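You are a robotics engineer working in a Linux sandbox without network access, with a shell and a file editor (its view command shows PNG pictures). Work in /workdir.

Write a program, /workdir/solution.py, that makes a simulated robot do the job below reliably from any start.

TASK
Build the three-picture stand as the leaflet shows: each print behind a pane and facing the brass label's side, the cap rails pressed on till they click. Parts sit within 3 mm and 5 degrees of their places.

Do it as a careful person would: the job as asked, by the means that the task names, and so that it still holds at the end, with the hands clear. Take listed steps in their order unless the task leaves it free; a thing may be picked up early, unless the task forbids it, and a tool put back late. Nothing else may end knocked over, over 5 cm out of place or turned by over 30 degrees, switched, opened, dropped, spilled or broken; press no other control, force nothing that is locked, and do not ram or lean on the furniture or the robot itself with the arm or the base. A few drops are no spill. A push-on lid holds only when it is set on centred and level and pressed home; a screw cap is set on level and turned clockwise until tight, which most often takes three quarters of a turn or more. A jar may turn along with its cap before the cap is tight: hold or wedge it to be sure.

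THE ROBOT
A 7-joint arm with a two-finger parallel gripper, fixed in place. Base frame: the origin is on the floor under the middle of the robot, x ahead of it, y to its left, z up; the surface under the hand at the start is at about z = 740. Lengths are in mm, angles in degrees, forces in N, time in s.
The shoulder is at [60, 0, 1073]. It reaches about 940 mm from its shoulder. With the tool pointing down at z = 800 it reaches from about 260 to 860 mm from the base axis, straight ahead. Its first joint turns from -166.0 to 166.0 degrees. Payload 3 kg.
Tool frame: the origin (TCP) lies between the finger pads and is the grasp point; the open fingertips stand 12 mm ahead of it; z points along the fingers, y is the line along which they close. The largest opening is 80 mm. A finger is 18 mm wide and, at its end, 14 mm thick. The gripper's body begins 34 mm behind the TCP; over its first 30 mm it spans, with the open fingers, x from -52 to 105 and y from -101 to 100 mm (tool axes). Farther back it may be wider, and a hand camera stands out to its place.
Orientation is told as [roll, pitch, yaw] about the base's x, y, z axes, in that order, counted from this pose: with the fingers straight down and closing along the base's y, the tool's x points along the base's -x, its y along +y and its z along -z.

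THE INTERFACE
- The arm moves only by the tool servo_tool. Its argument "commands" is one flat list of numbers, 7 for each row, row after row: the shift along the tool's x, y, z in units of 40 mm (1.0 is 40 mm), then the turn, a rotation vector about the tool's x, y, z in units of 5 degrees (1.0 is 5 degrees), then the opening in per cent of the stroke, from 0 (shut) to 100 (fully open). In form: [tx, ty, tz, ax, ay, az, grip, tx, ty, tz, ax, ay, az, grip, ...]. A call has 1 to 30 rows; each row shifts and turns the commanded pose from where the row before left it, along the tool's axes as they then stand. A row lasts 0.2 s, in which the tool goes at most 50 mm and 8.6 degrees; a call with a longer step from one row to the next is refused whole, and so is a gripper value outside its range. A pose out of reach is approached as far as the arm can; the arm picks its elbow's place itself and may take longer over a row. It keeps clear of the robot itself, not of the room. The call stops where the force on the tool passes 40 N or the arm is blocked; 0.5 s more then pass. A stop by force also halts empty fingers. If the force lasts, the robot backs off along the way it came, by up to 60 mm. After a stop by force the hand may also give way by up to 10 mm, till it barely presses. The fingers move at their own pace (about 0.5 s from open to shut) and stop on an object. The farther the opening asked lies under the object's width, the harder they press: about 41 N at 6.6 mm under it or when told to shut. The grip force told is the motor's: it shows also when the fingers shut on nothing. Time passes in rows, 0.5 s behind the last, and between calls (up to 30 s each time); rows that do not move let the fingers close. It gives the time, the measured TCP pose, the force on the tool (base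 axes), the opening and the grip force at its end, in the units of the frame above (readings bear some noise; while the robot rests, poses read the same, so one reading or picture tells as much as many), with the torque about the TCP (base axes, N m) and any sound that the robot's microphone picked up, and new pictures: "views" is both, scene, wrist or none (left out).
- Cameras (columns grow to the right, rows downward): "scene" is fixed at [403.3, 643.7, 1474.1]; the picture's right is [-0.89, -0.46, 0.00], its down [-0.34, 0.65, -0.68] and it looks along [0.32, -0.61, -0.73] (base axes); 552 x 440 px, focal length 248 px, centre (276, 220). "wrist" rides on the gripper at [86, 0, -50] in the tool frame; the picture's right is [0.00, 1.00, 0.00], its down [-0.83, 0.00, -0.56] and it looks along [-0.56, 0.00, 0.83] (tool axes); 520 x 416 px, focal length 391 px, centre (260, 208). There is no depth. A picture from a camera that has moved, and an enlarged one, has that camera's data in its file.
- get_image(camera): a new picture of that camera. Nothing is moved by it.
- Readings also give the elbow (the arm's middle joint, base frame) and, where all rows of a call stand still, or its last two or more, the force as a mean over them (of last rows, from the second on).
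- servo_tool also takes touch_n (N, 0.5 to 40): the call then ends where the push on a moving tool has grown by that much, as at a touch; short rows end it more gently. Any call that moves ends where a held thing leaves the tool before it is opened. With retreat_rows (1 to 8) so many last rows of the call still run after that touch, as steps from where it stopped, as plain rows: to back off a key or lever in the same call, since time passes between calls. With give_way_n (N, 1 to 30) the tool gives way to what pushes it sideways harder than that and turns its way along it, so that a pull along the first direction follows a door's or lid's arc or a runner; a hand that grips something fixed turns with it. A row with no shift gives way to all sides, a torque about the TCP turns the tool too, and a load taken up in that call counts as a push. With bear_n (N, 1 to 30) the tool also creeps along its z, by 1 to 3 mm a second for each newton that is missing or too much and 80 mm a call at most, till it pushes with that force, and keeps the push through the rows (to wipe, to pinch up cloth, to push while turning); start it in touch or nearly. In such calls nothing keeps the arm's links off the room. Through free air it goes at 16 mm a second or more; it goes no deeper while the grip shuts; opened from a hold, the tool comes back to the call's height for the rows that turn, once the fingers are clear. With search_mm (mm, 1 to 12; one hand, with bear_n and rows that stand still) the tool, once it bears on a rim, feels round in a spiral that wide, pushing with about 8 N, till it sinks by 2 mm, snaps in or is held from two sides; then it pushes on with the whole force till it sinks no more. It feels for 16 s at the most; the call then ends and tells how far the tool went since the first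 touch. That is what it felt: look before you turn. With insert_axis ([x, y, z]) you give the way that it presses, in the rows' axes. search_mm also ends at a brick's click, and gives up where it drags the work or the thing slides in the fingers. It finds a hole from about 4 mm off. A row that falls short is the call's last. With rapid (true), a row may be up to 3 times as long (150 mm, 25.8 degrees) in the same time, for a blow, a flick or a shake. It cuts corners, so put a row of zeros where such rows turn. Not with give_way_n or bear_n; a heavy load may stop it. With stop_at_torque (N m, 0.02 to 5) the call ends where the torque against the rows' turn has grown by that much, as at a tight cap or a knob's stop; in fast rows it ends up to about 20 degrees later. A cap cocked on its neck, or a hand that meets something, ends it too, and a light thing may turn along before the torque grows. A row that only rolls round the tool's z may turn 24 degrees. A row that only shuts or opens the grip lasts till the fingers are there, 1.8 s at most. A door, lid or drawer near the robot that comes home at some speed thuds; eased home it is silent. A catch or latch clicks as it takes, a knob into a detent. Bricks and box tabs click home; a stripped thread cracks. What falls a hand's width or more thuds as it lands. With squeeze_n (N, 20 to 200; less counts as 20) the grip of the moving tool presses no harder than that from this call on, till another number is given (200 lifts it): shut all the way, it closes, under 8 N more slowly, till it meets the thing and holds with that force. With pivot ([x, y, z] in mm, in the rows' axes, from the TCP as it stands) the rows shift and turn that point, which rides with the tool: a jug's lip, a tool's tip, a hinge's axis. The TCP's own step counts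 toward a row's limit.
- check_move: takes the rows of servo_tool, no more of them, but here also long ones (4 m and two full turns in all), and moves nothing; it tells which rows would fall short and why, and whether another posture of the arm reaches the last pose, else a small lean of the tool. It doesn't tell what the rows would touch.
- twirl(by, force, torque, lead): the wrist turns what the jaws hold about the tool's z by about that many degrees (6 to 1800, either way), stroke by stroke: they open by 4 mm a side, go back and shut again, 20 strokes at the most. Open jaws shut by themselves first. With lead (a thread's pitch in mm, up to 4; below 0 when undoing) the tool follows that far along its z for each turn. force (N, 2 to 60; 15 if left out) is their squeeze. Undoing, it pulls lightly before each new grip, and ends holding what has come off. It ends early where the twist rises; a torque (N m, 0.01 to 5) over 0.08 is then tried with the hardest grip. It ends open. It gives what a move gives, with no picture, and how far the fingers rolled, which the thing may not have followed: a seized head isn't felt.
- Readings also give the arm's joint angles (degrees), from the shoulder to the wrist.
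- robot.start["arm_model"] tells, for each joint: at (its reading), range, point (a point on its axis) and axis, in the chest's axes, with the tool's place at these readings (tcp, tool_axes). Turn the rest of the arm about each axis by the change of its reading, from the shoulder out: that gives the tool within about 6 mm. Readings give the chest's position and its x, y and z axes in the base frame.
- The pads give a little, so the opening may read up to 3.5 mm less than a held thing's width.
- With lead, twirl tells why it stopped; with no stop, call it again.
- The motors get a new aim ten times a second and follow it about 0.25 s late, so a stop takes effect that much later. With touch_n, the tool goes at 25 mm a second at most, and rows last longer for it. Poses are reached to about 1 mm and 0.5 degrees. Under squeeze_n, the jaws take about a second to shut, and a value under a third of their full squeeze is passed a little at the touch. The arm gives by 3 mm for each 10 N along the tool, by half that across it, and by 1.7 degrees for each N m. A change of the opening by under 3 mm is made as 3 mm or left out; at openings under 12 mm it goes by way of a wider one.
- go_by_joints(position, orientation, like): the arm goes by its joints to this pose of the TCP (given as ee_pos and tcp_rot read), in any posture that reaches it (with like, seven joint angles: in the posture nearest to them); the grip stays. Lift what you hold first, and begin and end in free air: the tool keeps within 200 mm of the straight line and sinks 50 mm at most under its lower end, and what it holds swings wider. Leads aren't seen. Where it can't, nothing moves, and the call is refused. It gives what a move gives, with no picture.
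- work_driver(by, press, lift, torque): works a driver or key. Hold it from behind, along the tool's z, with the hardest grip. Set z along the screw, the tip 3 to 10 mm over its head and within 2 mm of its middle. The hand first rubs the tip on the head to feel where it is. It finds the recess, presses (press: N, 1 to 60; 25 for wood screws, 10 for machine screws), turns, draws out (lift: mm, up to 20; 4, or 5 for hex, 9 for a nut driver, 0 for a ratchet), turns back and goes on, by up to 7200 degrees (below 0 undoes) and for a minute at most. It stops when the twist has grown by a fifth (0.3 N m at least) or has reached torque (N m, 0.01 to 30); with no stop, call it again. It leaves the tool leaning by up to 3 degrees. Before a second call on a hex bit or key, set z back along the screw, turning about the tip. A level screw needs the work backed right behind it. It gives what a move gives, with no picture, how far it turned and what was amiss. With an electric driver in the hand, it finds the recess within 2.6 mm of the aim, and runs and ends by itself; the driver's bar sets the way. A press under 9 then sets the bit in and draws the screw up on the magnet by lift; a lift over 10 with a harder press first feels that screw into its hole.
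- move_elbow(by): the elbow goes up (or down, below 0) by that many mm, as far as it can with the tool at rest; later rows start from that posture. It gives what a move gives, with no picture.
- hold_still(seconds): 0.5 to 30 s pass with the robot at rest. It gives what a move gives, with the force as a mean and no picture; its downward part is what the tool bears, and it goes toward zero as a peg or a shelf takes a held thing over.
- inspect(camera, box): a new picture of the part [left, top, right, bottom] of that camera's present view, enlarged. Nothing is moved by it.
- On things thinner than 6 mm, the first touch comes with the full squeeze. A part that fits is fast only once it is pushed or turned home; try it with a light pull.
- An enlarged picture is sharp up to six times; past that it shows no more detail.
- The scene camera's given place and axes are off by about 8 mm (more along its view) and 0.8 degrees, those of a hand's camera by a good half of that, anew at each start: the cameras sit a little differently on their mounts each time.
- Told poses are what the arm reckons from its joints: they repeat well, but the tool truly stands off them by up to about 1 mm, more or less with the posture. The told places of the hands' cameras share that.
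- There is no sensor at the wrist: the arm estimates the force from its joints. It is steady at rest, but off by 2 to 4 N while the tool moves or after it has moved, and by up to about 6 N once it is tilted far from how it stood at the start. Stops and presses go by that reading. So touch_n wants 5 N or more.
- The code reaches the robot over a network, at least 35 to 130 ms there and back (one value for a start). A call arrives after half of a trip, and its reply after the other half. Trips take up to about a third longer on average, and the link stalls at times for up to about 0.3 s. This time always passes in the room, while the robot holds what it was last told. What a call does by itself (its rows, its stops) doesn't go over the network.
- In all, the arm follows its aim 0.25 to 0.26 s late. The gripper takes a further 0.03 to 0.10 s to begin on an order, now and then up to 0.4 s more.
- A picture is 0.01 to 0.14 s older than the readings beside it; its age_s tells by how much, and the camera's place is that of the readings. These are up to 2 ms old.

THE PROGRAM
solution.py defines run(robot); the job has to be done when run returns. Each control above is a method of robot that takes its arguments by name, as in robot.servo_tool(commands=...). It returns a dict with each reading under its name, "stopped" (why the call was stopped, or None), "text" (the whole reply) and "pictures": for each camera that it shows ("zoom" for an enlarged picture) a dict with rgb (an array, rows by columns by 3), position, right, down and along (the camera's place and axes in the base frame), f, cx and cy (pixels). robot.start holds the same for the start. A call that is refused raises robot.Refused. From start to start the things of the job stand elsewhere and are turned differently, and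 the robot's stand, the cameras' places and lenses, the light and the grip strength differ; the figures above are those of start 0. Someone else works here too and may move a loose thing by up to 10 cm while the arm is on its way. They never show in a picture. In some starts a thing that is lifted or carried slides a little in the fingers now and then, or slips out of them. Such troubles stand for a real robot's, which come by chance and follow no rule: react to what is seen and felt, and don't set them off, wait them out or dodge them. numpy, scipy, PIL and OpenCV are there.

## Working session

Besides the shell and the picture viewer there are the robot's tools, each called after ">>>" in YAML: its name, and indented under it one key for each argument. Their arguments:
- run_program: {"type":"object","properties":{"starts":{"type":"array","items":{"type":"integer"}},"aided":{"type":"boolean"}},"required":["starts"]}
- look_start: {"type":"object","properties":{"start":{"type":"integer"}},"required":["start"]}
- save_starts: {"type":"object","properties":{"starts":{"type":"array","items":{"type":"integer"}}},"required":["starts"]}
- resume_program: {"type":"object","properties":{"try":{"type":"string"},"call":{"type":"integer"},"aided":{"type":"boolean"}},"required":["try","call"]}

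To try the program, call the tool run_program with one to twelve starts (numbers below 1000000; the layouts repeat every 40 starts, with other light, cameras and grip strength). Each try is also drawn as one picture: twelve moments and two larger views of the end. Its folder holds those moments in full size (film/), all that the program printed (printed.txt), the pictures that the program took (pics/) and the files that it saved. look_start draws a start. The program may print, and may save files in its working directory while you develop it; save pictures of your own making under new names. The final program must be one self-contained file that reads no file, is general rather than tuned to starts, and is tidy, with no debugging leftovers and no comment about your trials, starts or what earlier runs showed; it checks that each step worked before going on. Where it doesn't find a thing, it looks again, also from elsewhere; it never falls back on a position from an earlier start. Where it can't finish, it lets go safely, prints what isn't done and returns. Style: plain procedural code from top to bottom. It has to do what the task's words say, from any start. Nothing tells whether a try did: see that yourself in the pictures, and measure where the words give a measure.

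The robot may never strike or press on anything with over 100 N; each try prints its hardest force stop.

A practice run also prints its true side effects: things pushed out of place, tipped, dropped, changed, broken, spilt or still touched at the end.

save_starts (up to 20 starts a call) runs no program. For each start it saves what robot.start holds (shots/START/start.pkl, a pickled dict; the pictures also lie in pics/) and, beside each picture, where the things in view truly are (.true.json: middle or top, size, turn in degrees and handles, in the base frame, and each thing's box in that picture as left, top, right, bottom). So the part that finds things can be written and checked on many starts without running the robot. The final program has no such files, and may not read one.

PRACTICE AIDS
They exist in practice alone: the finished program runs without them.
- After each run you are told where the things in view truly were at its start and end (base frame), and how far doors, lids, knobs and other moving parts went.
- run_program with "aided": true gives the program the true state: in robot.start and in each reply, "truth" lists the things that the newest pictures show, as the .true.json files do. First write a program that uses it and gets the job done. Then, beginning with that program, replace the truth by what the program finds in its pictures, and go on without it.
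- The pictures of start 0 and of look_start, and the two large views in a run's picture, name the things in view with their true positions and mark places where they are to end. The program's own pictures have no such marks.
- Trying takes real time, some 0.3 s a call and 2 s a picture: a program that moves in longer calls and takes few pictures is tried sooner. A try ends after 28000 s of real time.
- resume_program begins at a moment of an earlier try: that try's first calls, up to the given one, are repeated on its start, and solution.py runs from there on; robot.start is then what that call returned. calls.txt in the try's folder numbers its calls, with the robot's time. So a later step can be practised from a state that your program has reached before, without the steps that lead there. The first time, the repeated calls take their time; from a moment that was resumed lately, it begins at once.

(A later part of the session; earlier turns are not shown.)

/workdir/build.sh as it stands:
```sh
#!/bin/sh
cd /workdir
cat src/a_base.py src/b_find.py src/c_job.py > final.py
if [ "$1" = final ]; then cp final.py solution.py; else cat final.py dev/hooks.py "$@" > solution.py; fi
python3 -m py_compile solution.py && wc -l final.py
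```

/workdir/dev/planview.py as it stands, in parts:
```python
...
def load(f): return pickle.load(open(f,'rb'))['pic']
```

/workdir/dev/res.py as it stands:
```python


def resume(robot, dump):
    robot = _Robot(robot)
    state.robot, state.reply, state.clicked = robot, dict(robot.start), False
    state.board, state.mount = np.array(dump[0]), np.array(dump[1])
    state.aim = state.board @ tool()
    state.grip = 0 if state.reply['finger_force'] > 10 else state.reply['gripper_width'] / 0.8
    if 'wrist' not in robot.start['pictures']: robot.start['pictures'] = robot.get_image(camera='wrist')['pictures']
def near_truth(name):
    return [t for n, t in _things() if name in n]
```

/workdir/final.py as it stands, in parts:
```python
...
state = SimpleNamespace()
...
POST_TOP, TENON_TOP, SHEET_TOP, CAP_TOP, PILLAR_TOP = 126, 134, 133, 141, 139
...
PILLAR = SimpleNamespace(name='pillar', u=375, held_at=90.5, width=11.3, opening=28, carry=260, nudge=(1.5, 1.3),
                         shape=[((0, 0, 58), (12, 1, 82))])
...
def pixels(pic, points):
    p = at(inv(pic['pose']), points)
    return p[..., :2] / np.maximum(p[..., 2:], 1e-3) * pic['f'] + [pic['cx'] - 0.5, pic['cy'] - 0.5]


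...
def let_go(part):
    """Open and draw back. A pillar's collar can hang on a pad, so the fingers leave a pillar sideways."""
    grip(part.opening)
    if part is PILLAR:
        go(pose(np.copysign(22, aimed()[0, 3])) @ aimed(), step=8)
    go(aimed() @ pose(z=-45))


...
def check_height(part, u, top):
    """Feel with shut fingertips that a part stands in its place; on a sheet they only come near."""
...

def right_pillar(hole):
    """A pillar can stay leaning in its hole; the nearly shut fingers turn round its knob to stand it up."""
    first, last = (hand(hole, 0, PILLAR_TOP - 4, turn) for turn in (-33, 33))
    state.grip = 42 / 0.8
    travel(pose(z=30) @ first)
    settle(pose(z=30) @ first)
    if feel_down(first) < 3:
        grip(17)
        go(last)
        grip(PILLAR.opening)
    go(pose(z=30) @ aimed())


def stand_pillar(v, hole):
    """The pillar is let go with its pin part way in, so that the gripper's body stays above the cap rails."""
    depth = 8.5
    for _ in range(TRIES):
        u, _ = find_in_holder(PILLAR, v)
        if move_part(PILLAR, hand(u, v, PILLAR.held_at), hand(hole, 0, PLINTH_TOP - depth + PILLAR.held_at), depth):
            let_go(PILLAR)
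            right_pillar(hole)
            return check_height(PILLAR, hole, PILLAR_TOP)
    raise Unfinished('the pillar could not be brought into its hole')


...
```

```bash
cd /workdir; tail -12 runs/048_start98/log.txt | cut -c1-190; grep -B3 -A16 'take cap rail.*False' runs/048_start94/log.txt | awk '!/match_edges/ || /, 0\.[4-9][0-9]\)/' | cut -c1-190
cat > dev/mkcal.py <<'E'
import pickle,glob,sys
f=sorted(glob.glob(f'runs/{sys.argv[1]}/d0*.pkl'))[-1]; d=pickle.load(open(f,'rb'))
open('dev/calx.py','w').write(f"\nCAL = ({d['board'].tolist()}, {d['mount'].tolist()})\n")
E
python3 dev/mkcal.py 048_start98
```

```text
[465 #286]    seat pillar [-170.    0.  112.   -0.    0.    0.] 8.50 -> True 
[485 #299]    feel_down [-170.     0.   145.5   -0.     0.    33. ] 12 -> 5.53 tool [-170.8   -0.1  151.     0.2   -0.2   32.7] F [ 1.6  2.9 -0.8] w 0.0
[486 #300]    check_height pillar -170 139 -> None 
[486 #300]    stand_pillar -75 -170 -> None 
[486 #300] >> stand_pillar 25 170
[492 #304]    match_edges [375.  25.   0.   0.   0.   0.] -> ([375.3  27.2   0.    0.    0.    3.6], 0.68) 
[508 #316]    take pillar [375.3  25.   90.5  -0.    0.    0. ] -> True tool [374.5  25.1 114.9   0.1   0.   -0.3] F [ 2.2  2.6 -4.6] w 11.5
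[515 #319]    lower [170.   0. 112.  -0.   0.   0.] 38.50 -> -1.97 tool [169.3   0.1 110.    0.1   0.   -0.2] F [-1.1 -1.9  2.2] w 11.5
[515 #319]    seat pillar [170.   0. 112.  -0.   0.   0.] 8.50 -> True 
[537 #335]    feel_down [170.    0.  145.5  -0.    0.   33. ] 12 -> 5.23 tool [170.4   1.4 150.7   0.2  -0.3  32.8] F [ 0.3 -0.5  9.6] w 0.0
[538 #336]    check_height pillar 170 139 -> None 
[538 #336]    stand_pillar 25 170 -> None 
[324 #211]    match_edges [-125.2 -144.6    0.     0.     0.     4. ] -> ([-125.1 -144.9    0.     0.     0.     4.2], 0.54) 
[332 #218]    take cap rail [-125.1 -144.9   14.    -0.     0.     4.2] -> False tool [-125.5 -145.4   58.7    0.2    0.     4.1] F [-1.4 -0.3  0.5] w 32.0
[336 #222]    match_edges [-268. -166.    0.    0.    0.    0.] -> ([-278.1 -165.7    0.     0.     0.     0.3], 0.40) 
[336 #222]    match_edges [-84. -54.   0.   0.   0.   0.] -> ([-87.6 -52.2   0.    0.    0.    1. ], 0.59) 
[348 #226]    push_clear [-87.6 -52.2   0.    0.    0.    1. ] () -> None tool [-120.   -58.5   51.8    0.1   12.3  -90. ] F [-1.  -1.6  0.5] w 0.0
[354 #230]    match_edges [-182.  -58.    0.    0.    0.    0.] -> ([-181.   -52.6    0.     0.     0.     1.2], 0.61) 
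```

```bash
cd /workdir; cat > dev/y.py <<'E'

def st(tag):
    r = state.robot.get_image(camera='scene'); P = min(near_truth('pillar') or [np.zeros(5)], key=lambda t: abs(t[0] - 170))
    r = state.robot.get_image(camera='wrist'); Q = min(near_truth('pillar') or [np.zeros(5)], key=lambda t: abs(t[0] - 170))
    print(tag, P if abs(P[0] - 170) < 20 else Q)
def run(robot):
    resume(robot, CAL); _tag[0] = 'x'
    st('seated'); let_go(PILLAR); st('released'); right_pillar(170); st('righted'); check_height(PILLAR, 170, PILLAR_TOP); st('checked')
    for k in range(3): check_height(PILLAR, 170, PILLAR_TOP); st('checked')
E
./build.sh dev/res.py dev/calx.py dev/y.py
```

```text
805 final.py
```

>>> resume_program:
  try: "048_start98"
  call: 319
  aided: true

```text
start 98: the program ran to its end; ended at 553 s after 40 calls; force stops 0; side effects: none; picture: runs/049_start98/film.png
truly, at the start (base frame, mm): grooved gilt frame middle [330.0, 687.0, 808.0], turned 0.0 degrees; red flower print middle [-200.0, 578.0, 799.0], turned 0.0 degrees; acrylic pane middle [-310.0, 688.0, 799.0], turned 0.0 degrees; grooved gilt frame middle [330.0, 577.0, 808.0], turned 0.0 degrees; blue flower print middle [-200.0, 468.0, 799.0], turned 0.0 degrees; acrylic pane middle [-310.0, 578.0, 799.0], turned 0.0 degrees; grooved gilt frame middle [330.0, 467.0, 808.0], turned 0.0 degrees; yellow flower print middle [-200.0, 688.0, 799.0], turned 0.0 degrees; acrylic pane middle [-310.0, 468.0, 799.0], turned 0.0 degrees; brass pillar middle [440.0, 657.0, 810.0], turned 0.0 degrees; brass pillar middle [440.0, 557.0, 810.0], turned 0.0 degrees; cap rail middle [-60.0, 487.0, 756.0], turned 4.0 degrees; cap rail middle [95.0, 492.0, 756.0], turned 108.0 degrees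; cap rail middle [190.0, 487.0, 756.0], turned 2.0 degrees; mantel job board middle [65.0, 577.0, 754.0], turned 0.0 degrees; walnut plinth middle [65.0, 632.0, 764.0], turned 0.0 degrees
truly, at the end (base frame, mm): grooved gilt frame middle [-36.0, 632.0, 824.0], turned 0.0 degrees; red flower print middle [-36.0, 635.0, 832.0], turned 0.0 degrees; grooved gilt frame middle [66.0, 632.0, 824.0], turned 0.0 degrees; blue flower print middle [66.0, 635.0, 832.0], turned 0.0 degrees; grooved gilt frame middle [168.0, 632.0, 824.0], turned 0.0 degrees; yellow flower print middle [168.0, 635.0, 832.0], turned 0.0 degrees; brass pillar middle [235.0, 632.0, 826.0], turned 9.0 degrees; brass pillar middle [-105.0, 632.0, 826.0], turned 0.0 degrees; cap rail middle [-36.0, 632.0, 883.0], turned 0.0 degrees; cap rail middle [66.0, 632.0, 883.0], turned 180.0 degrees; cap rail middle [168.0, 632.0, 883.0], turned 0.0 degrees; walnut plinth middle [65.0, 632.0, 764.0], turned 0.0 degrees; mantel job board middle [65.0, 577.0, 754.0], turned 0.0 degrees; leaflet middle [196.0, 926.0, 873.0], turned 2.0 degrees
seated [169.2   0.4  77.4   9.    0. ]
released [169.2  -0.6  77.4   9.    0. ]
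righted [169.2  -0.6  77.4   9.    0. ]
checked [169.2  -0.6  77.4   9.    0. ]
checked [169.2  -0.6  77.4   9.    0. ]
checked [169.2  -0.6  77.4   9.    0. ]
checked [169.2   0.4  78.4   9.    0. ]
```

```bash
cd /workdir; python3 - <<'E'
import json,glob
f=sorted(glob.glob('shots/0/**/*.true.json',recursive=True)); print(f)
d=json.load(open(f[0])); T=d['things'] if isinstance(d,dict) else d
for t in T:
    if any(k in t['name'] for k in ('board','cap','plinth','pillar')): print({k:v for k,v in t.items() if k!='box'})
E
ls runs/048_start94/*.pkl | sed -n 18,30p
```

```text
['shots/0/pics/000_scene.true.json', 'shots/0/pics/000_wrist.true.json']
{'name': 'brass pillar', 'centre': [707.0, -290.0, 810.0], 'size': [18.0, 18.0, 123.0], 'yaw': -90.0, 'tilt': 0, 'foot_top_z': [749.0, 872.0]}
{'name': 'brass pillar', 'centre': [607.0, -290.0, 810.0], 'size': [18.0, 18.0, 123.0], 'yaw': -90.0, 'tilt': 0, 'foot_top_z': [749.0, 872.0]}
{'name': 'cap rail', 'centre': [528.0, 216.0, 756.0], 'size': [92.0, 18.0, 15.0], 'yaw': 107.0, 'tilt': 0, 'foot_top_z': [749.0, 764.0]}
{'name': 'cap rail', 'centre': [539.0, 64.0, 756.0], 'size': [92.0, 18.0, 15.0], 'yaw': 57.0, 'tilt': 0, 'foot_top_z': [749.0, 764.0]}
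{'name': 'cap rail', 'centre': [532.0, -58.0, 756.0], 'size': [92.0, 18.0, 15.0], 'yaw': -38.0, 'tilt': 0, 'foot_top_z': [749.0, 764.0]}
{'name': 'mantel job board', 'centre': [627.0, 85.0, 754.0], 'size': [860.0, 330.0, 29.0], 'yaw': -90.0, 'tilt': 0, 'foot_top_z': [740.0, 769.0]}
{'name': 'walnut plinth', 'centre': [682.0, 85.0, 764.0], 'size': [372.0, 88.0, 31.0], 'yaw': -90.0, 'tilt': 0, 'foot_top_z': [749.0, 780.0]}
runs/048_start94/d018_sheet.pkl
runs/048_start94/d019_frame.pkl
runs/048_start94/d020_frame.pkl
runs/048_start94/d021_frame.pkl
runs/048_start94/d022_frame.pkl
runs/048_start94/d023_frame.pkl
runs/048_start94/d024_frame.pkl
runs/048_start94/d025_frame.pkl
runs/048_start94/d026_frame.pkl
runs/048_start94/d027_frame.pkl
runs/048_start94/d028_frame.pkl
runs/048_start94/d029_pillar.pkl
runs/048_start94/d030_pillar.pkl
```

```bash
cd /workdir; python3 - <<'E'
import pickle,cv2,numpy as np,sys
sys.path.insert(0,'.')
import final as F
ims=[]
for n in (20,21,23):
    d=pickle.load(open(f'runs/048_start94/d{n:03d}_frame.pkl','rb')); pic=d['pic']
    im=np.ascontiguousarray(np.asarray(pic['rgb'])[...,::-1]); 
    im=cv2.resize(im,None,fx=1,fy=1)
    for v,z,c in ((-210,0,(0,0,255)),(-210,10,(0,255,0)),(-220,10,(255,0,0))):
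        for u in range(-400,100,20):
            p=F.pixels(pic,[u,v,z]); cv2.circle(im,tuple(int(round(x)) for x in p),1,c,-1)
    ims.append(im)
cv2.imwrite('/tmp/a.png',np.hstack(ims))
E
```

```text
(no output)
```

View /tmp/a.png

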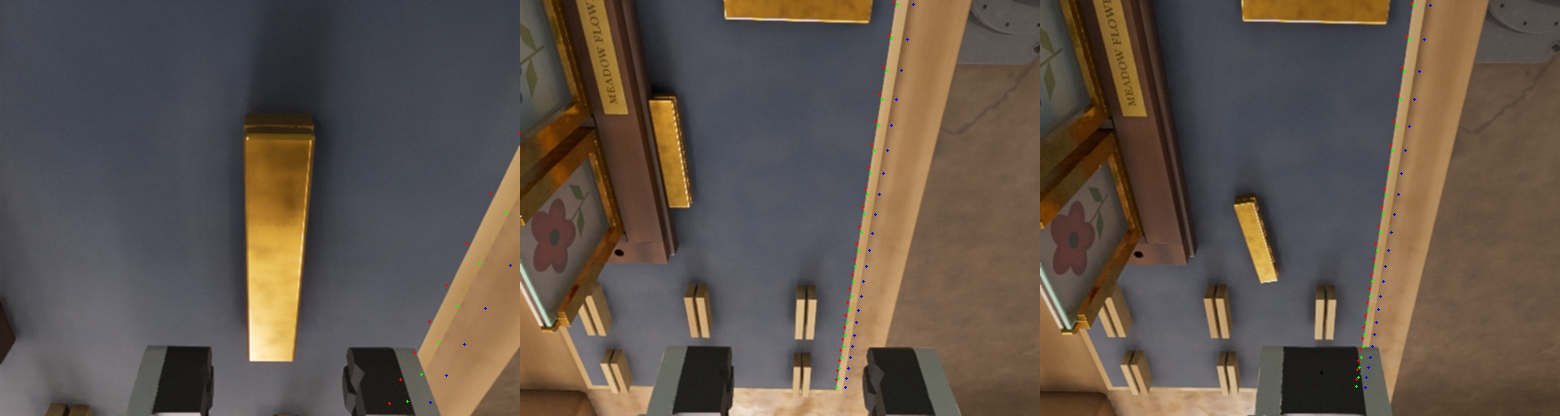

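```bash
cd /workdir; python3 - <<'E'
p='src/c_job.py'; s=open(p).read()
old='''            right_pillar(hole)
            return check_height(PILLAR, hole, PILLAR_TOP)
'''
assert old in s
s=s.replace(old,'''            check_height(PILLAR, hole, PILLAR_TOP)
            return right_pillar(hole)
''')
open(p,'w').write(s)
E
./build.sh final; awk 'length>120' final.py; python3 -m pyflakes final.py 2>&1 | head; python3 - <<'E'
import re
s=open('/workdir/final.py').read()
for n in set(re.findall(r'\b[A-Z][A-Z_]{3,}\b',s))|set(re.findall(r'^def (\w+)',s,re.M)):
    if len(re.findall(r'\b'+n+r'\b',s))<2: print('unused',n)
E
grep -n '#' final.py | grep -v '^[0-9]*:# ---'; cp final.py good_v3.py
```

```text
805 final.py
python3.13: No module named pyflakes
unused INTER_LINEAR
unused BORDER_CONSTANT
18:# The job board and its parts, in mm.
21:PRINT_COLOURS = ('red', 'blue', 'yellow')       # slot by slot, as the leaflet shows them
23:ROWS = (-165, -55, 55)                          # v of the holders, nearest first
30:# The parts: the u of their holders, the height at which they are held, the width that the shut fingers
31:# read, the opening round them, the tool's height for carrying them, the steps (u, v) in which their place
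32:# is felt for, and their shape as boxes (middle, size) from the middle of the underside.
43:# What stands fixed on the felt: u, v, half the length and half the width of the plinth and the holders.
46:# The robot.
545:    # A part that has slid in the fingers stops early too; the height of the rim tells by how much.
687:    # Where the fingers don't fit behind it, it is slid along to the plinth's end.
```

>>> run_program:
  starts: [104,105,106,107,108,109,110,111,112,113,114,115]

```text
start 104: the program ran to its end; ended at 587 s after 372 calls; force stops 0; side effects: none; picture: runs/050_start104/film.png
truly, at the start (base frame, mm): grooved gilt frame middle [719.0, 394.0, 808.0], turned -45.0 degrees; red flower print middle [268.0, 692.0, 799.0], turned -45.0 degrees; acrylic pane middle [268.0, 847.0, 799.0], turned -45.0 degrees; grooved gilt frame middle [641.0, 316.0, 808.0], turned -45.0 degrees; blue flower print middle [190.0, 614.0, 799.0], turned -45.0 degrees; acrylic pane middle [190.0, 770.0, 799.0], turned -45.0 degrees; grooved gilt frame middle [564.0, 238.0, 808.0], turned -45.0 degrees; yellow flower print middle [345.0, 770.0, 799.0], turned -45.0 degrees; acrylic pane middle [112.0, 692.0, 799.0], turned -45.0 degrees; brass pillar middle [776.0, 295.0, 810.0], turned -45.0 degrees; brass pillar middle [705.0, 224.0, 810.0], turned -45.0 degrees; cap rail middle [302.0, 528.0, 756.0], turned -41.0 degrees; cap rail middle [390.0, 460.0, 756.0], turned -178.0 degrees; cap rail middle [462.0, 360.0, 756.0], turned -14.0 degrees
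truly, at the end (base frame, mm): grooved gilt frame middle [421.0, 615.0, 824.0], turned -45.0 degrees; red flower print middle [423.0, 617.0, 832.0], turned -45.0 degrees; acrylic pane middle [564.0, 469.0, 832.0], turned -45.0 degrees; grooved gilt frame middle [493.0, 543.0, 824.0], turned -45.0 degrees; blue flower print middle [495.0, 544.0, 832.0], turned -45.0 degrees; acrylic pane middle [492.0, 541.0, 832.0], turned -45.0 degrees; grooved gilt frame middle [565.0, 471.0, 824.0], turned -45.0 degrees; yellow flower print middle [567.0, 473.0, 832.0], turned -45.0 degrees; acrylic pane middle [420.0, 613.0, 832.0], turned -45.0 degrees; brass pillar middle [613.0, 423.0, 826.0], turned -45.0 degrees; brass pillar middle [373.0, 663.0, 826.0], turned -45.0 degrees; cap rail middle [421.0, 615.0, 883.0], turned -45.0 degrees; cap rail middle [493.0, 543.0, 883.0], turned -45.0 degrees; cap rail middle [565.0, 471.0, 883.0], turned -45.0 degrees; mantel job board middle [454.0, 504.0, 754.0], turned -45.0 degrees; walnut plinth middle [493.0, 543.0, 764.0], turned -45.0 degrees
The stand is built.

start 105: the program ran to its end; ended at 524 s after 356 calls; force stops 0; side effects: none; picture: runs/050_start105/film.png
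truly, at the start (base frame, mm): grooved gilt frame middle [613.0, 288.0, 808.0], turned -45.0 degrees; red flower print middle [161.0, 586.0, 799.0], turned -45.0 degrees; acrylic pane middle [161.0, 741.0, 799.0], turned -45.0 degrees; grooved gilt frame middle [535.0, 210.0, 808.0], turned -45.0 degrees; blue flower print middle [84.0, 508.0, 799.0], turned -45.0 degrees; acrylic pane middle [84.0, 664.0, 799.0], turned -45.0 degrees; grooved gilt frame middle [457.0, 132.0, 808.0], turned -45.0 degrees; yellow flower print middle [239.0, 664.0, 799.0], turned -45.0 degrees; acrylic pane middle [6.0, 586.0, 799.0], turned -45.0 degrees; brass pillar middle [670.0, 189.0, 810.0], turned -45.0 degrees; brass pillar middle [599.0, 118.0, 810.0], turned -45.0 degrees; cap rail middle [196.0, 422.0, 756.0], turned -41.0 degrees; cap rail middle [284.0, 334.0, 756.0], turned -48.0 degrees; cap rail middle [383.0, 252.0, 756.0], turned -16.0 degrees; walnut plinth middle [387.0, 436.0, 764.0], turned -45.0 degrees; mantel job board middle [348.0, 397.0, 754.0], turned -45.0 degrees
truly, at the end (base frame, mm): grooved gilt frame middle [314.0, 509.0, 824.0], turned -45.0 degrees; red flower print middle [316.0, 510.0, 832.0], turned -45.0 degrees; acrylic pane middle [457.0, 363.0, 832.0], turned -45.0 degrees; grooved gilt frame middle [387.0, 436.0, 824.0], turned -45.0 degrees; blue flower print middle [388.0, 438.0, 832.0], turned -45.0 degrees; acrylic pane middle [385.0, 434.0, 832.0], turned -45.0 degrees; grooved gilt frame middle [459.0, 365.0, 824.0], turned -45.0 degrees; yellow flower print middle [461.0, 367.0, 832.0], turned -45.0 degrees; acrylic pane middle [313.0, 507.0, 832.0], turned -45.0 degrees; brass pillar middle [507.0, 316.0, 826.0], turned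 -45.0 degrees; brass pillar middle [267.0, 556.0, 826.0], turned -44.0 degrees; cap rail middle [314.0, 509.0, 883.0], turned -45.0 degrees; cap rail middle [387.0, 436.0, 883.0], turned -45.0 degrees; cap rail middle [459.0, 365.0, 883.0], turned -45.0 degrees; mantel job board middle [348.0, 397.0, 754.0], turned -45.0 degrees; walnut plinth middle [387.0, 436.0, 764.0], turned -45.0 degrees
The stand is built.

start 106: the program ran to its end; ended at 540 s after 352 calls; force stops 0; side effects: none; picture: runs/050_start106/film.png
truly, at the start (base frame, mm): grooved gilt frame middle [613.0, 358.0, 808.0], turned -45.0 degrees; red flower print middle [161.0, 656.0, 799.0], turned -45.0 degrees; acrylic pane middle [161.0, 812.0, 799.0], turned -45.0 degrees; grooved gilt frame middle [535.0, 281.0, 808.0], turned -45.0 degrees; blue flower print middle [84.0, 579.0, 799.0], turned -45.0 degrees; acrylic pane middle [84.0, 734.0, 799.0], turned -45.0 degrees; grooved gilt frame middle [458.0, 203.0, 808.0], turned -45.0 degrees; yellow flower print middle [239.0, 734.0, 799.0], turned -45.0 degrees; acrylic pane middle [6.0, 656.0, 799.0], turned -45.0 degrees; brass pillar middle [670.0, 260.0, 810.0], turned -45.0 degrees; brass pillar middle [599.0, 189.0, 810.0], turned -45.0 degrees; cap rail middle [196.0, 493.0, 756.0], turned -41.0 degrees; cap rail middle [284.0, 404.0, 756.0], turned -48.0 degrees; cap rail middle [373.0, 316.0, 756.0], turned -43.0 degrees; mantel job board middle [348.0, 468.0, 754.0], turned -45.0 degrees; walnut plinth middle [387.0, 507.0, 764.0], turned -45.0 degrees
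truly, at the end (base frame, mm): grooved gilt frame middle [315.0, 579.0, 824.0], turned -45.0 degrees; red flower print middle [316.0, 581.0, 832.0], turned -45.0 degrees; acrylic pane middle [458.0, 434.0, 832.0], turned -45.0 degrees; grooved gilt frame middle [387.0, 507.0, 824.0], turned -45.0 degrees; blue flower print middle [389.0, 509.0, 832.0], turned -45.0 degrees; acrylic pane middle [385.0, 506.0, 832.0], turned -45.0 degrees; grooved gilt frame middle [459.0, 435.0, 824.0], turned -45.0 degrees; yellow flower print middle [461.0, 437.0, 832.0], turned -45.0 degrees; acrylic pane middle [313.0, 577.0, 832.0], turned -45.0 degrees; brass pillar middle [507.0, 387.0, 826.0], turned -45.0 degrees; brass pillar middle [267.0, 628.0, 826.0], turned -45.0 degrees; cap rail middle [315.0, 579.0, 883.0], turned -45.0 degrees; cap rail middle [387.0, 507.0, 883.0], turned -45.0 degrees; cap rail middle [459.0, 435.0, 883.0], turned -45.0 degrees; mantel job board middle [348.0, 468.0, 754.0], turned -45.0 degrees; walnut plinth middle [387.0, 507.0, 764.0], turned -45.0 degrees
The stand is built.

start 107: the program ran to its end; ended at 573 s after 364 calls; force stops 0; side effects: none; picture: runs/050_start107/film.png
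truly, at the start (base frame, mm): grooved gilt frame middle [648.0, 394.0, 808.0], turned -45.0 degrees; red flower print middle [197.0, 692.0, 799.0], turned -45.0 degrees; acrylic pane middle [197.0, 847.0, 799.0], turned -45.0 degrees; grooved gilt frame middle [571.0, 316.0, 808.0], turned -45.0 degrees; blue flower print middle [119.0, 614.0, 799.0], turned -45.0 degrees; acrylic pane middle [119.0, 770.0, 799.0], turned -45.0 degrees; grooved gilt frame middle [493.0, 238.0, 808.0], turned -45.0 degrees; yellow flower print middle [275.0, 770.0, 799.0], turned -45.0 degrees; acrylic pane middle [41.0, 692.0, 799.0], turned -45.0 degrees; brass pillar middle [705.0, 295.0, 810.0], turned -45.0 degrees; brass pillar middle [634.0, 224.0, 810.0], turned -45.0 degrees; cap rail middle [237.0, 515.0, 756.0], turned 77.0 degrees; cap rail middle [320.0, 440.0, 756.0], turned -48.0 degrees; cap rail middle [408.0, 351.0, 756.0], turned -43.0 degrees; walnut plinth middle [422.0, 542.0, 764.0], turned -45.0 degrees; mantel job board middle [383.0, 503.0, 754.0], turned -45.0 degrees
truly, at the end (base frame, mm): grooved gilt frame middle [350.0, 614.0, 824.0], turned -45.0 degrees; red flower print middle [352.0, 616.0, 832.0], turned -45.0 degrees; acrylic pane middle [492.0, 469.0, 832.0], turned -45.0 degrees; grooved gilt frame middle [422.0, 543.0, 824.0], turned -45.0 degrees; blue flower print middle [424.0, 545.0, 832.0], turned -45.0 degrees; acrylic pane middle [421.0, 541.0, 832.0], turned -45.0 degrees; grooved gilt frame middle [494.0, 471.0, 824.0], turned -45.0 degrees; yellow flower print middle [496.0, 472.0, 832.0], turned -45.0 degrees; acrylic pane middle [348.0, 613.0, 832.0], turned -45.0 degrees; brass pillar middle [542.0, 422.0, 826.0], turned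 -45.0 degrees; brass pillar middle [302.0, 663.0, 826.0], turned -45.0 degrees; cap rail middle [350.0, 614.0, 883.0], turned 135.0 degrees; cap rail middle [422.0, 543.0, 883.0], turned -45.0 degrees; cap rail middle [494.0, 471.0, 883.0], turned -45.0 degrees; mantel job board middle [383.0, 504.0, 754.0], turned -45.0 degrees; walnut plinth middle [422.0, 543.0, 764.0], turned -45.0 degrees
The stand is built.

start 108: the program ran to its end; ended at 532 s after 340 calls; force stops 0; side effects: none; picture: runs/050_start108/film.png
truly, at the start (base frame, mm): grooved gilt frame middle [684.0, 358.0, 808.0], turned -45.0 degrees; red flower print middle [232.0, 656.0, 799.0], turned -45.0 degrees; acrylic pane middle [232.0, 812.0, 799.0], turned -45.0 degrees; grooved gilt frame middle [606.0, 281.0, 808.0], turned -45.0 degrees; blue flower print middle [154.0, 579.0, 799.0], turned -45.0 degrees; acrylic pane middle [154.0, 734.0, 799.0], turned -45.0 degrees; grooved gilt frame middle [528.0, 203.0, 808.0], turned -45.0 degrees; yellow flower print middle [310.0, 734.0, 799.0], turned -45.0 degrees; acrylic pane middle [77.0, 656.0, 799.0], turned -45.0 degrees; brass pillar middle [740.0, 260.0, 810.0], turned -45.0 degrees; brass pillar middle [670.0, 189.0, 810.0], turned -45.0 degrees; cap rail middle [267.0, 493.0, 756.0], turned -41.0 degrees; cap rail middle [344.0, 414.0, 756.0], turned 29.0 degrees; cap rail middle [443.0, 316.0, 756.0], turned -43.0 degrees; mantel job board middle [419.0, 468.0, 754.0], turned -45.0 degrees; walnut plinth middle [458.0, 507.0, 764.0], turned -45.0 degrees
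truly, at the end (base frame, mm): grooved gilt frame middle [385.0, 580.0, 824.0], turned -45.0 degrees; red flower print middle [386.0, 581.0, 832.0], turned -45.0 degrees; acrylic pane middle [529.0, 434.0, 832.0], turned -45.0 degrees; grooved gilt frame middle [457.0, 508.0, 824.0], turned -45.0 degrees; blue flower print middle [459.0, 509.0, 832.0], turned -45.0 degrees; acrylic pane middle [456.0, 506.0, 832.0], turned -45.0 degrees; grooved gilt frame middle [530.0, 435.0, 824.0], turned -45.0 degrees; yellow flower print middle [532.0, 437.0, 832.0], turned -45.0 degrees; acrylic pane middle [384.0, 578.0, 832.0], turned -45.0 degrees; brass pillar middle [578.0, 387.0, 826.0], turned -45.0 degrees; brass pillar middle [337.0, 627.0, 826.0], turned -45.0 degrees; cap rail middle [385.0, 580.0, 883.0], turned -45.0 degrees; cap rail middle [457.0, 508.0, 883.0], turned 135.0 degrees; cap rail middle [530.0, 435.0, 883.0], turned -45.0 degrees; mantel job board middle [419.0, 468.0, 754.0], turned -45.0 degrees; walnut plinth middle [458.0, 507.0, 764.0], turned -45.0 degrees
The stand is built.

start 109: the program ran to its end; ended at 537 s after 354 calls; force stops 0; side effects: none; picture: runs/050_start109/film.png
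truly, at the start (base frame, mm): grooved gilt frame middle [613.0, 359.0, 808.0], turned -45.0 degrees; red flower print middle [161.0, 656.0, 799.0], turned -45.0 degrees; acrylic pane middle [161.0, 812.0, 799.0], turned -45.0 degrees; grooved gilt frame middle [535.0, 281.0, 808.0], turned -45.0 degrees; blue flower print middle [84.0, 579.0, 799.0], turned -45.0 degrees; acrylic pane middle [84.0, 734.0, 799.0], turned -45.0 degrees; grooved gilt frame middle [457.0, 203.0, 808.0], turned -45.0 degrees; yellow flower print middle [239.0, 734.0, 799.0], turned -45.0 degrees; acrylic pane middle [6.0, 656.0, 799.0], turned -45.0 degrees; brass pillar middle [670.0, 260.0, 810.0], turned -45.0 degrees; brass pillar middle [599.0, 189.0, 810.0], turned -45.0 degrees; cap rail middle [196.0, 493.0, 756.0], turned -41.0 degrees; cap rail middle [284.0, 404.0, 756.0], turned -48.0 degrees; cap rail middle [373.0, 316.0, 756.0], turned -43.0 degrees
truly, at the end (base frame, mm): grooved gilt frame middle [314.0, 579.0, 824.0], turned -45.0 degrees; red flower print middle [316.0, 581.0, 832.0], turned -45.0 degrees; acrylic pane middle [458.0, 434.0, 832.0], turned -45.0 degrees; grooved gilt frame middle [386.0, 507.0, 824.0], turned -45.0 degrees; blue flower print middle [388.0, 509.0, 832.0], turned -45.0 degrees; acrylic pane middle [385.0, 506.0, 832.0], turned -45.0 degrees; grooved gilt frame middle [459.0, 435.0, 824.0], turned -45.0 degrees; yellow flower print middle [460.0, 437.0, 832.0], turned -45.0 degrees; acrylic pane middle [313.0, 578.0, 832.0], turned -45.0 degrees; brass pillar middle [507.0, 387.0, 826.0], turned -45.0 degrees; brass pillar middle [267.0, 627.0, 826.0], turned -45.0 degrees; cap rail middle [314.0, 579.0, 883.0], turned -45.0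 degrees; cap rail middle [386.0, 507.0, 883.0], turned -45.0 degrees; cap rail middle [459.0, 435.0, 883.0], turned -45.0 degrees; mantel job board middle [348.0, 468.0, 754.0], turned -45.0 degrees; walnut plinth middle [387.0, 507.0, 764.0], turned -45.0 degrees
The stand is built.

start 110: the program ran to its end; ended at 524 s after 337 calls; force stops 0; side effects: none; picture: runs/050_start110/film.png
truly, at the start (base frame, mm): grooved gilt frame middle [719.0, 323.0, 808.0], turned -45.0 degrees; acrylic pane middle [268.0, 777.0, 799.0], turned -45.0 degrees; grooved gilt frame middle [641.0, 245.0, 808.0], turned -45.0 degrees; blue flower print middle [190.0, 543.0, 799.0], turned -45.0 degrees; acrylic pane middle [190.0, 699.0, 799.0], turned -45.0 degrees; grooved gilt frame middle [564.0, 168.0, 808.0], turned -45.0 degrees; yellow flower print middle [345.0, 699.0, 799.0], turned -45.0 degrees; acrylic pane middle [112.0, 621.0, 799.0], turned -45.0 degrees; brass pillar middle [776.0, 224.0, 810.0], turned -45.0 degrees; brass pillar middle [705.0, 153.0, 810.0], turned -45.0 degrees; cap rail middle [302.0, 457.0, 756.0], turned -41.0 degrees; cap rail middle [390.0, 369.0, 756.0], turned -48.0 degrees; cap rail middle [479.0, 281.0, 756.0], turned -43.0 degrees
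truly, at the end (base frame, mm): grooved gilt frame middle [421.0, 544.0, 824.0], turned -45.0 degrees; red flower print middle [422.0, 546.0, 832.0], turned -45.0 degrees; acrylic pane middle [564.0, 398.0, 832.0], turned -45.0 degrees; grooved gilt frame middle [493.0, 471.0, 824.0], turned -45.0 degrees; blue flower print middle [495.0, 473.0, 832.0], turned -45.0 degrees; acrylic pane middle [492.0, 470.0, 832.0], turned -45.0 degrees; grooved gilt frame middle [565.0, 400.0, 824.0], turned -45.0 degrees; yellow flower print middle [567.0, 402.0, 832.0], turned -45.0 degrees; acrylic pane middle [419.0, 543.0, 832.0], turned -45.0 degrees; brass pillar middle [613.0, 352.0, 826.0], turned -45.0 degrees; brass pillar middle [373.0, 592.0, 826.0], turned -45.0 degrees; cap rail middle [421.0, 544.0, 883.0], turned -45.0 degrees; cap rail middle [493.0, 471.0, 883.0], turned -45.0 degrees; cap rail middle [565.0, 400.0, 883.0], turned -45.0 degrees; mantel job board middle [454.0, 433.0, 754.0], turned -45.0 degrees; walnut plinth middle [493.0, 472.0, 764.0], turned -45.0 degrees
The stand is built.

start 111: the program ran to its end; ended at 613 s after 410 calls; force stops 0; side effects: none; picture: runs/050_start111/film.png
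truly, at the start (base frame, mm): grooved gilt frame middle [648.0, 394.0, 808.0], turned -45.0 degrees; red flower print middle [197.0, 692.0, 799.0], turned -45.0 degrees; acrylic pane middle [197.0, 847.0, 799.0], turned -45.0 degrees; grooved gilt frame middle [571.0, 316.0, 808.0], turned -45.0 degrees; blue flower print middle [119.0, 614.0, 799.0], turned -45.0 degrees; acrylic pane middle [119.0, 770.0, 799.0], turned -45.0 degrees; grooved gilt frame middle [493.0, 238.0, 808.0], turned -45.0 degrees; yellow flower print middle [275.0, 770.0, 799.0], turned -45.0 degrees; acrylic pane middle [41.0, 692.0, 799.0], turned -45.0 degrees; brass pillar middle [705.0, 295.0, 810.0], turned -45.0 degrees; brass pillar middle [634.0, 224.0, 810.0], turned -45.0 degrees; cap rail middle [231.0, 528.0, 756.0], turned -41.0 degrees; cap rail middle [320.0, 440.0, 756.0], turned -48.0 degrees; cap rail middle [408.0, 351.0, 756.0], turned -43.0 degrees
truly, at the end (base frame, mm): grooved gilt frame middle [350.0, 615.0, 824.0], turned -45.0 degrees; red flower print middle [351.0, 617.0, 832.0], turned -45.0 degrees; acrylic pane middle [492.0, 469.0, 832.0], turned -45.0 degrees; grooved gilt frame middle [422.0, 543.0, 824.0], turned -45.0 degrees; blue flower print middle [423.0, 545.0, 832.0], turned -45.0 degrees; acrylic pane middle [420.0, 541.0, 832.0], turned -45.0 degrees; grooved gilt frame middle [494.0, 470.0, 824.0], turned -45.0 degrees; yellow flower print middle [496.0, 472.0, 832.0], turned -45.0 degrees; acrylic pane middle [348.0, 614.0, 832.0], turned -45.0 degrees; brass pillar middle [542.0, 422.0, 826.0], turned -45.0 degrees; brass pillar middle [302.0, 663.0, 826.0], turned -45.0 degrees; cap rail middle [350.0, 615.0, 883.0], turned -45.0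 degrees; cap rail middle [422.0, 543.0, 883.0], turned -45.0 degrees; cap rail middle [494.0, 470.0, 883.0], turned -45.0 degrees; mantel job board middle [383.0, 504.0, 754.0], turned -45.0 degrees; walnut plinth middle [422.0, 543.0, 764.0], turned -45.0 degrees
The stand is built.

start 112: the program ran to its end; ended at 605 s after 375 calls; force stops 0; side effects: none; picture: runs/050_start112/film.png
truly, at the start (base frame, mm): grooved gilt frame middle [648.0, 394.0, 808.0], turned -45.0 degrees; red flower print middle [197.0, 692.0, 799.0], turned -45.0 degrees; acrylic pane middle [197.0, 847.0, 799.0], turned -45.0 degrees; grooved gilt frame middle [571.0, 316.0, 808.0], turned -45.0 degrees; blue flower print middle [119.0, 614.0, 799.0], turned -45.0 degrees; acrylic pane middle [119.0, 770.0, 799.0], turned -45.0 degrees; grooved gilt frame middle [493.0, 238.0, 808.0], turned -45.0 degrees; yellow flower print middle [275.0, 770.0, 799.0], turned -45.0 degrees; acrylic pane middle [41.0, 692.0, 799.0], turned -45.0 degrees; brass pillar middle [705.0, 295.0, 810.0], turned -45.0 degrees; brass pillar middle [634.0, 224.0, 810.0], turned -45.0 degrees; cap rail middle [231.0, 513.0, 756.0], turned -144.0 degrees; cap rail middle [302.0, 436.0, 756.0], turned 77.0 degrees; cap rail middle [424.0, 342.0, 756.0], turned 58.0 degrees
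truly, at the end (base frame, mm): grooved gilt frame middle [350.0, 615.0, 824.0], turned -45.0 degrees; red flower print middle [352.0, 617.0, 832.0], turned -45.0 degrees; acrylic pane middle [493.0, 469.0, 832.0], turned -45.0 degrees; grooved gilt frame middle [422.0, 543.0, 824.0], turned -45.0 degrees; blue flower print middle [424.0, 544.0, 832.0], turned -45.0 degrees; acrylic pane middle [420.0, 541.0, 832.0], turned -45.0 degrees; grooved gilt frame middle [495.0, 470.0, 824.0], turned -45.0 degrees; yellow flower print middle [496.0, 472.0, 832.0], turned -45.0 degrees; acrylic pane middle [349.0, 613.0, 832.0], turned -45.0 degrees; brass pillar middle [542.0, 422.0, 826.0], turned -45.0 degrees; brass pillar middle [302.0, 663.0, 826.0], turned -45.0 degrees; cap rail middle [350.0, 615.0, 883.0], turned -45.0 degrees; cap rail middle [422.0, 543.0, 883.0], turned 135.0 degrees; cap rail middle [495.0, 470.0, 883.0], turned 135.0 degrees; mantel job board middle [383.0, 504.0, 754.0], turned -45.0 degrees; walnut plinth middle [422.0, 543.0, 764.0], turned -45.0 degrees
The stand is built.

start 113: the program ran to its end; ended at 577 s after 379 calls; force stops 1, the hardest at 40 N; side effects: none; picture: runs/050_start113/film.png
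truly, at the start (base frame, mm): grooved gilt frame middle [648.0, 394.0, 808.0], turned -45.0 degrees; red flower print middle [197.0, 692.0, 799.0], turned -45.0 degrees; acrylic pane middle [197.0, 847.0, 799.0], turned -45.0 degrees; grooved gilt frame middle [571.0, 316.0, 808.0], turned -45.0 degrees; blue flower print middle [119.0, 614.0, 799.0], turned -45.0 degrees; acrylic pane middle [119.0, 770.0, 799.0], turned -45.0 degrees; grooved gilt frame middle [493.0, 238.0, 808.0], turned -45.0 degrees; yellow flower print middle [275.0, 770.0, 799.0], turned -45.0 degrees; acrylic pane middle [41.0, 692.0, 799.0], turned -45.0 degrees; brass pillar middle [705.0, 295.0, 810.0], turned -45.0 degrees; brass pillar middle [634.0, 224.0, 810.0], turned -45.0 degrees; cap rail middle [221.0, 520.0, 756.0], turned -120.0 degrees; cap rail middle [320.0, 440.0, 756.0], turned -48.0 degrees; cap rail middle [422.0, 356.0, 756.0], turned -2.0 degrees
truly, at the end (base frame, mm): grooved gilt frame middle [350.0, 615.0, 824.0], turned -45.0 degrees; red flower print middle [352.0, 617.0, 832.0], turned -45.0 degrees; acrylic pane middle [493.0, 469.0, 832.0], turned -45.0 degrees; grooved gilt frame middle [422.0, 543.0, 824.0], turned -45.0 degrees; blue flower print middle [424.0, 545.0, 832.0], turned -45.0 degrees; acrylic pane middle [421.0, 542.0, 832.0], turned -45.0 degrees; grooved gilt frame middle [494.0, 471.0, 824.0], turned -45.0 degrees; yellow flower print middle [496.0, 473.0, 832.0], turned -45.0 degrees; acrylic pane middle [349.0, 613.0, 832.0], turned -45.0 degrees; brass pillar middle [543.0, 422.0, 826.0], turned -45.0 degrees; brass pillar middle [302.0, 663.0, 826.0], turned -45.0 degrees; cap rail middle [350.0, 615.0, 883.0], turned -45.0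 degrees; cap rail middle [422.0, 543.0, 883.0], turned -45.0 degrees; cap rail middle [494.0, 471.0, 883.0], turned -45.0 degrees; mantel job board middle [383.0, 504.0, 754.0], turned -45.0 degrees; walnut plinth middle [422.0, 543.0, 764.0], turned -45.0 degrees
The stand is built.

start 114: the program ran to its end; ended at 542 s after 338 calls; force stops 0; side effects: none; picture: runs/050_start114/film.png
truly, at the start (base frame, mm): grooved gilt frame middle [684.0, 358.0, 808.0], turned -45.0 degrees; red flower print middle [232.0, 656.0, 799.0], turned -45.0 degrees; acrylic pane middle [232.0, 812.0, 799.0], turned -45.0 degrees; grooved gilt frame middle [606.0, 281.0, 808.0], turned -45.0 degrees; blue flower print middle [154.0, 579.0, 799.0], turned -45.0 degrees; acrylic pane middle [154.0, 734.0, 799.0], turned -45.0 degrees; grooved gilt frame middle [528.0, 203.0, 808.0], turned -45.0 degrees; yellow flower print middle [310.0, 734.0, 799.0], turned -45.0 degrees; acrylic pane middle [77.0, 656.0, 799.0], turned -45.0 degrees; brass pillar middle [740.0, 260.0, 810.0], turned -45.0 degrees; brass pillar middle [670.0, 189.0, 810.0], turned -45.0 degrees; cap rail middle [267.0, 493.0, 756.0], turned -41.0 degrees; cap rail middle [355.0, 404.0, 756.0], turned -48.0 degrees; cap rail middle [443.0, 316.0, 756.0], turned -43.0 degrees
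truly, at the end (base frame, mm): grooved gilt frame middle [385.0, 580.0, 824.0], turned -45.0 degrees; red flower print middle [387.0, 581.0, 832.0], turned -45.0 degrees; acrylic pane middle [528.0, 433.0, 832.0], turned -45.0 degrees; grooved gilt frame middle [457.0, 507.0, 824.0], turned -45.0 degrees; blue flower print middle [459.0, 509.0, 832.0], turned -45.0 degrees; acrylic pane middle [456.0, 506.0, 832.0], turned -45.0 degrees; grooved gilt frame middle [530.0, 435.0, 824.0], turned -45.0 degrees; yellow flower print middle [532.0, 436.0, 832.0], turned -45.0 degrees; acrylic pane middle [384.0, 578.0, 832.0], turned -45.0 degrees; brass pillar middle [578.0, 387.0, 826.0], turned -45.0 degrees; brass pillar middle [337.0, 628.0, 826.0], turned -45.0 degrees; cap rail middle [385.0, 580.0, 883.0], turned -45.0 degrees; cap rail middle [457.0, 507.0, 883.0], turned -45.0 degrees; cap rail middle [530.0, 435.0, 883.0], turned -45.0 degrees; mantel job board middle [419.0, 468.0, 754.0], turned -45.0 degrees; walnut plinth middle [458.0, 507.0, 764.0], turned -45.0 degrees
The stand is built.

start 115: the program ran to its end; ended at 574 s after 361 calls; force stops 0; side effects: none; picture: runs/050_start115/film.png
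truly, at the start (base frame, mm): grooved gilt frame middle [719.0, 394.0, 808.0], turned -45.0 degrees; red flower print middle [268.0, 692.0, 799.0], turned -45.0 degrees; acrylic pane middle [268.0, 847.0, 799.0], turned -45.0 degrees; grooved gilt frame middle [641.0, 316.0, 808.0], turned -45.0 degrees; blue flower print middle [190.0, 614.0, 799.0], turned -45.0 degrees; acrylic pane middle [190.0, 770.0, 799.0], turned -45.0 degrees; grooved gilt frame middle [564.0, 238.0, 808.0], turned -45.0 degrees; yellow flower print middle [345.0, 770.0, 799.0], turned -45.0 degrees; acrylic pane middle [112.0, 692.0, 799.0], turned -45.0 degrees; brass pillar middle [776.0, 295.0, 810.0], turned -45.0 degrees; brass pillar middle [705.0, 224.0, 810.0], turned -45.0 degrees; cap rail middle [302.0, 528.0, 756.0], turned -41.0 degrees; cap rail middle [408.0, 421.0, 756.0], turned -92.0 degrees; cap rail middle [479.0, 351.0, 756.0], turned -43.0 degrees; mantel job board middle [454.0, 503.0, 754.0], turned -45.0 degrees; walnut plinth middle [493.0, 542.0, 764.0], turned -45.0 degrees
truly, at the end (base frame, mm): grooved gilt frame middle [421.0, 615.0, 824.0], turned -45.0 degrees; red flower print middle [422.0, 616.0, 832.0], turned -45.0 degrees; acrylic pane middle [564.0, 469.0, 832.0], turned -45.0 degrees; grooved gilt frame middle [493.0, 542.0, 824.0], turned -45.0 degrees; blue flower print middle [495.0, 544.0, 832.0], turned -45.0 degrees; acrylic pane middle [491.0, 541.0, 832.0], turned -45.0 degrees; grooved gilt frame middle [565.0, 470.0, 824.0], turned -45.0 degrees; yellow flower print middle [567.0, 472.0, 832.0], turned -45.0 degrees; acrylic pane middle [419.0, 613.0, 832.0], turned -45.0 degrees; brass pillar middle [613.0, 422.0, 826.0],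 turned -45.0 degrees; brass pillar middle [373.0, 663.0, 826.0], turned -45.0 degrees; cap rail middle [421.0, 615.0, 883.0], turned -45.0 degrees; cap rail middle [493.0, 542.0, 883.0], turned -45.0 degrees; cap rail middle [565.0, 470.0, 883.0], turned -45.0 degrees; mantel job board middle [454.0, 504.0, 754.0], turned -45.0 degrees; walnut plinth middle [493.0, 542.0, 764.0], turned -45.0 degrees
The stand is built.
```

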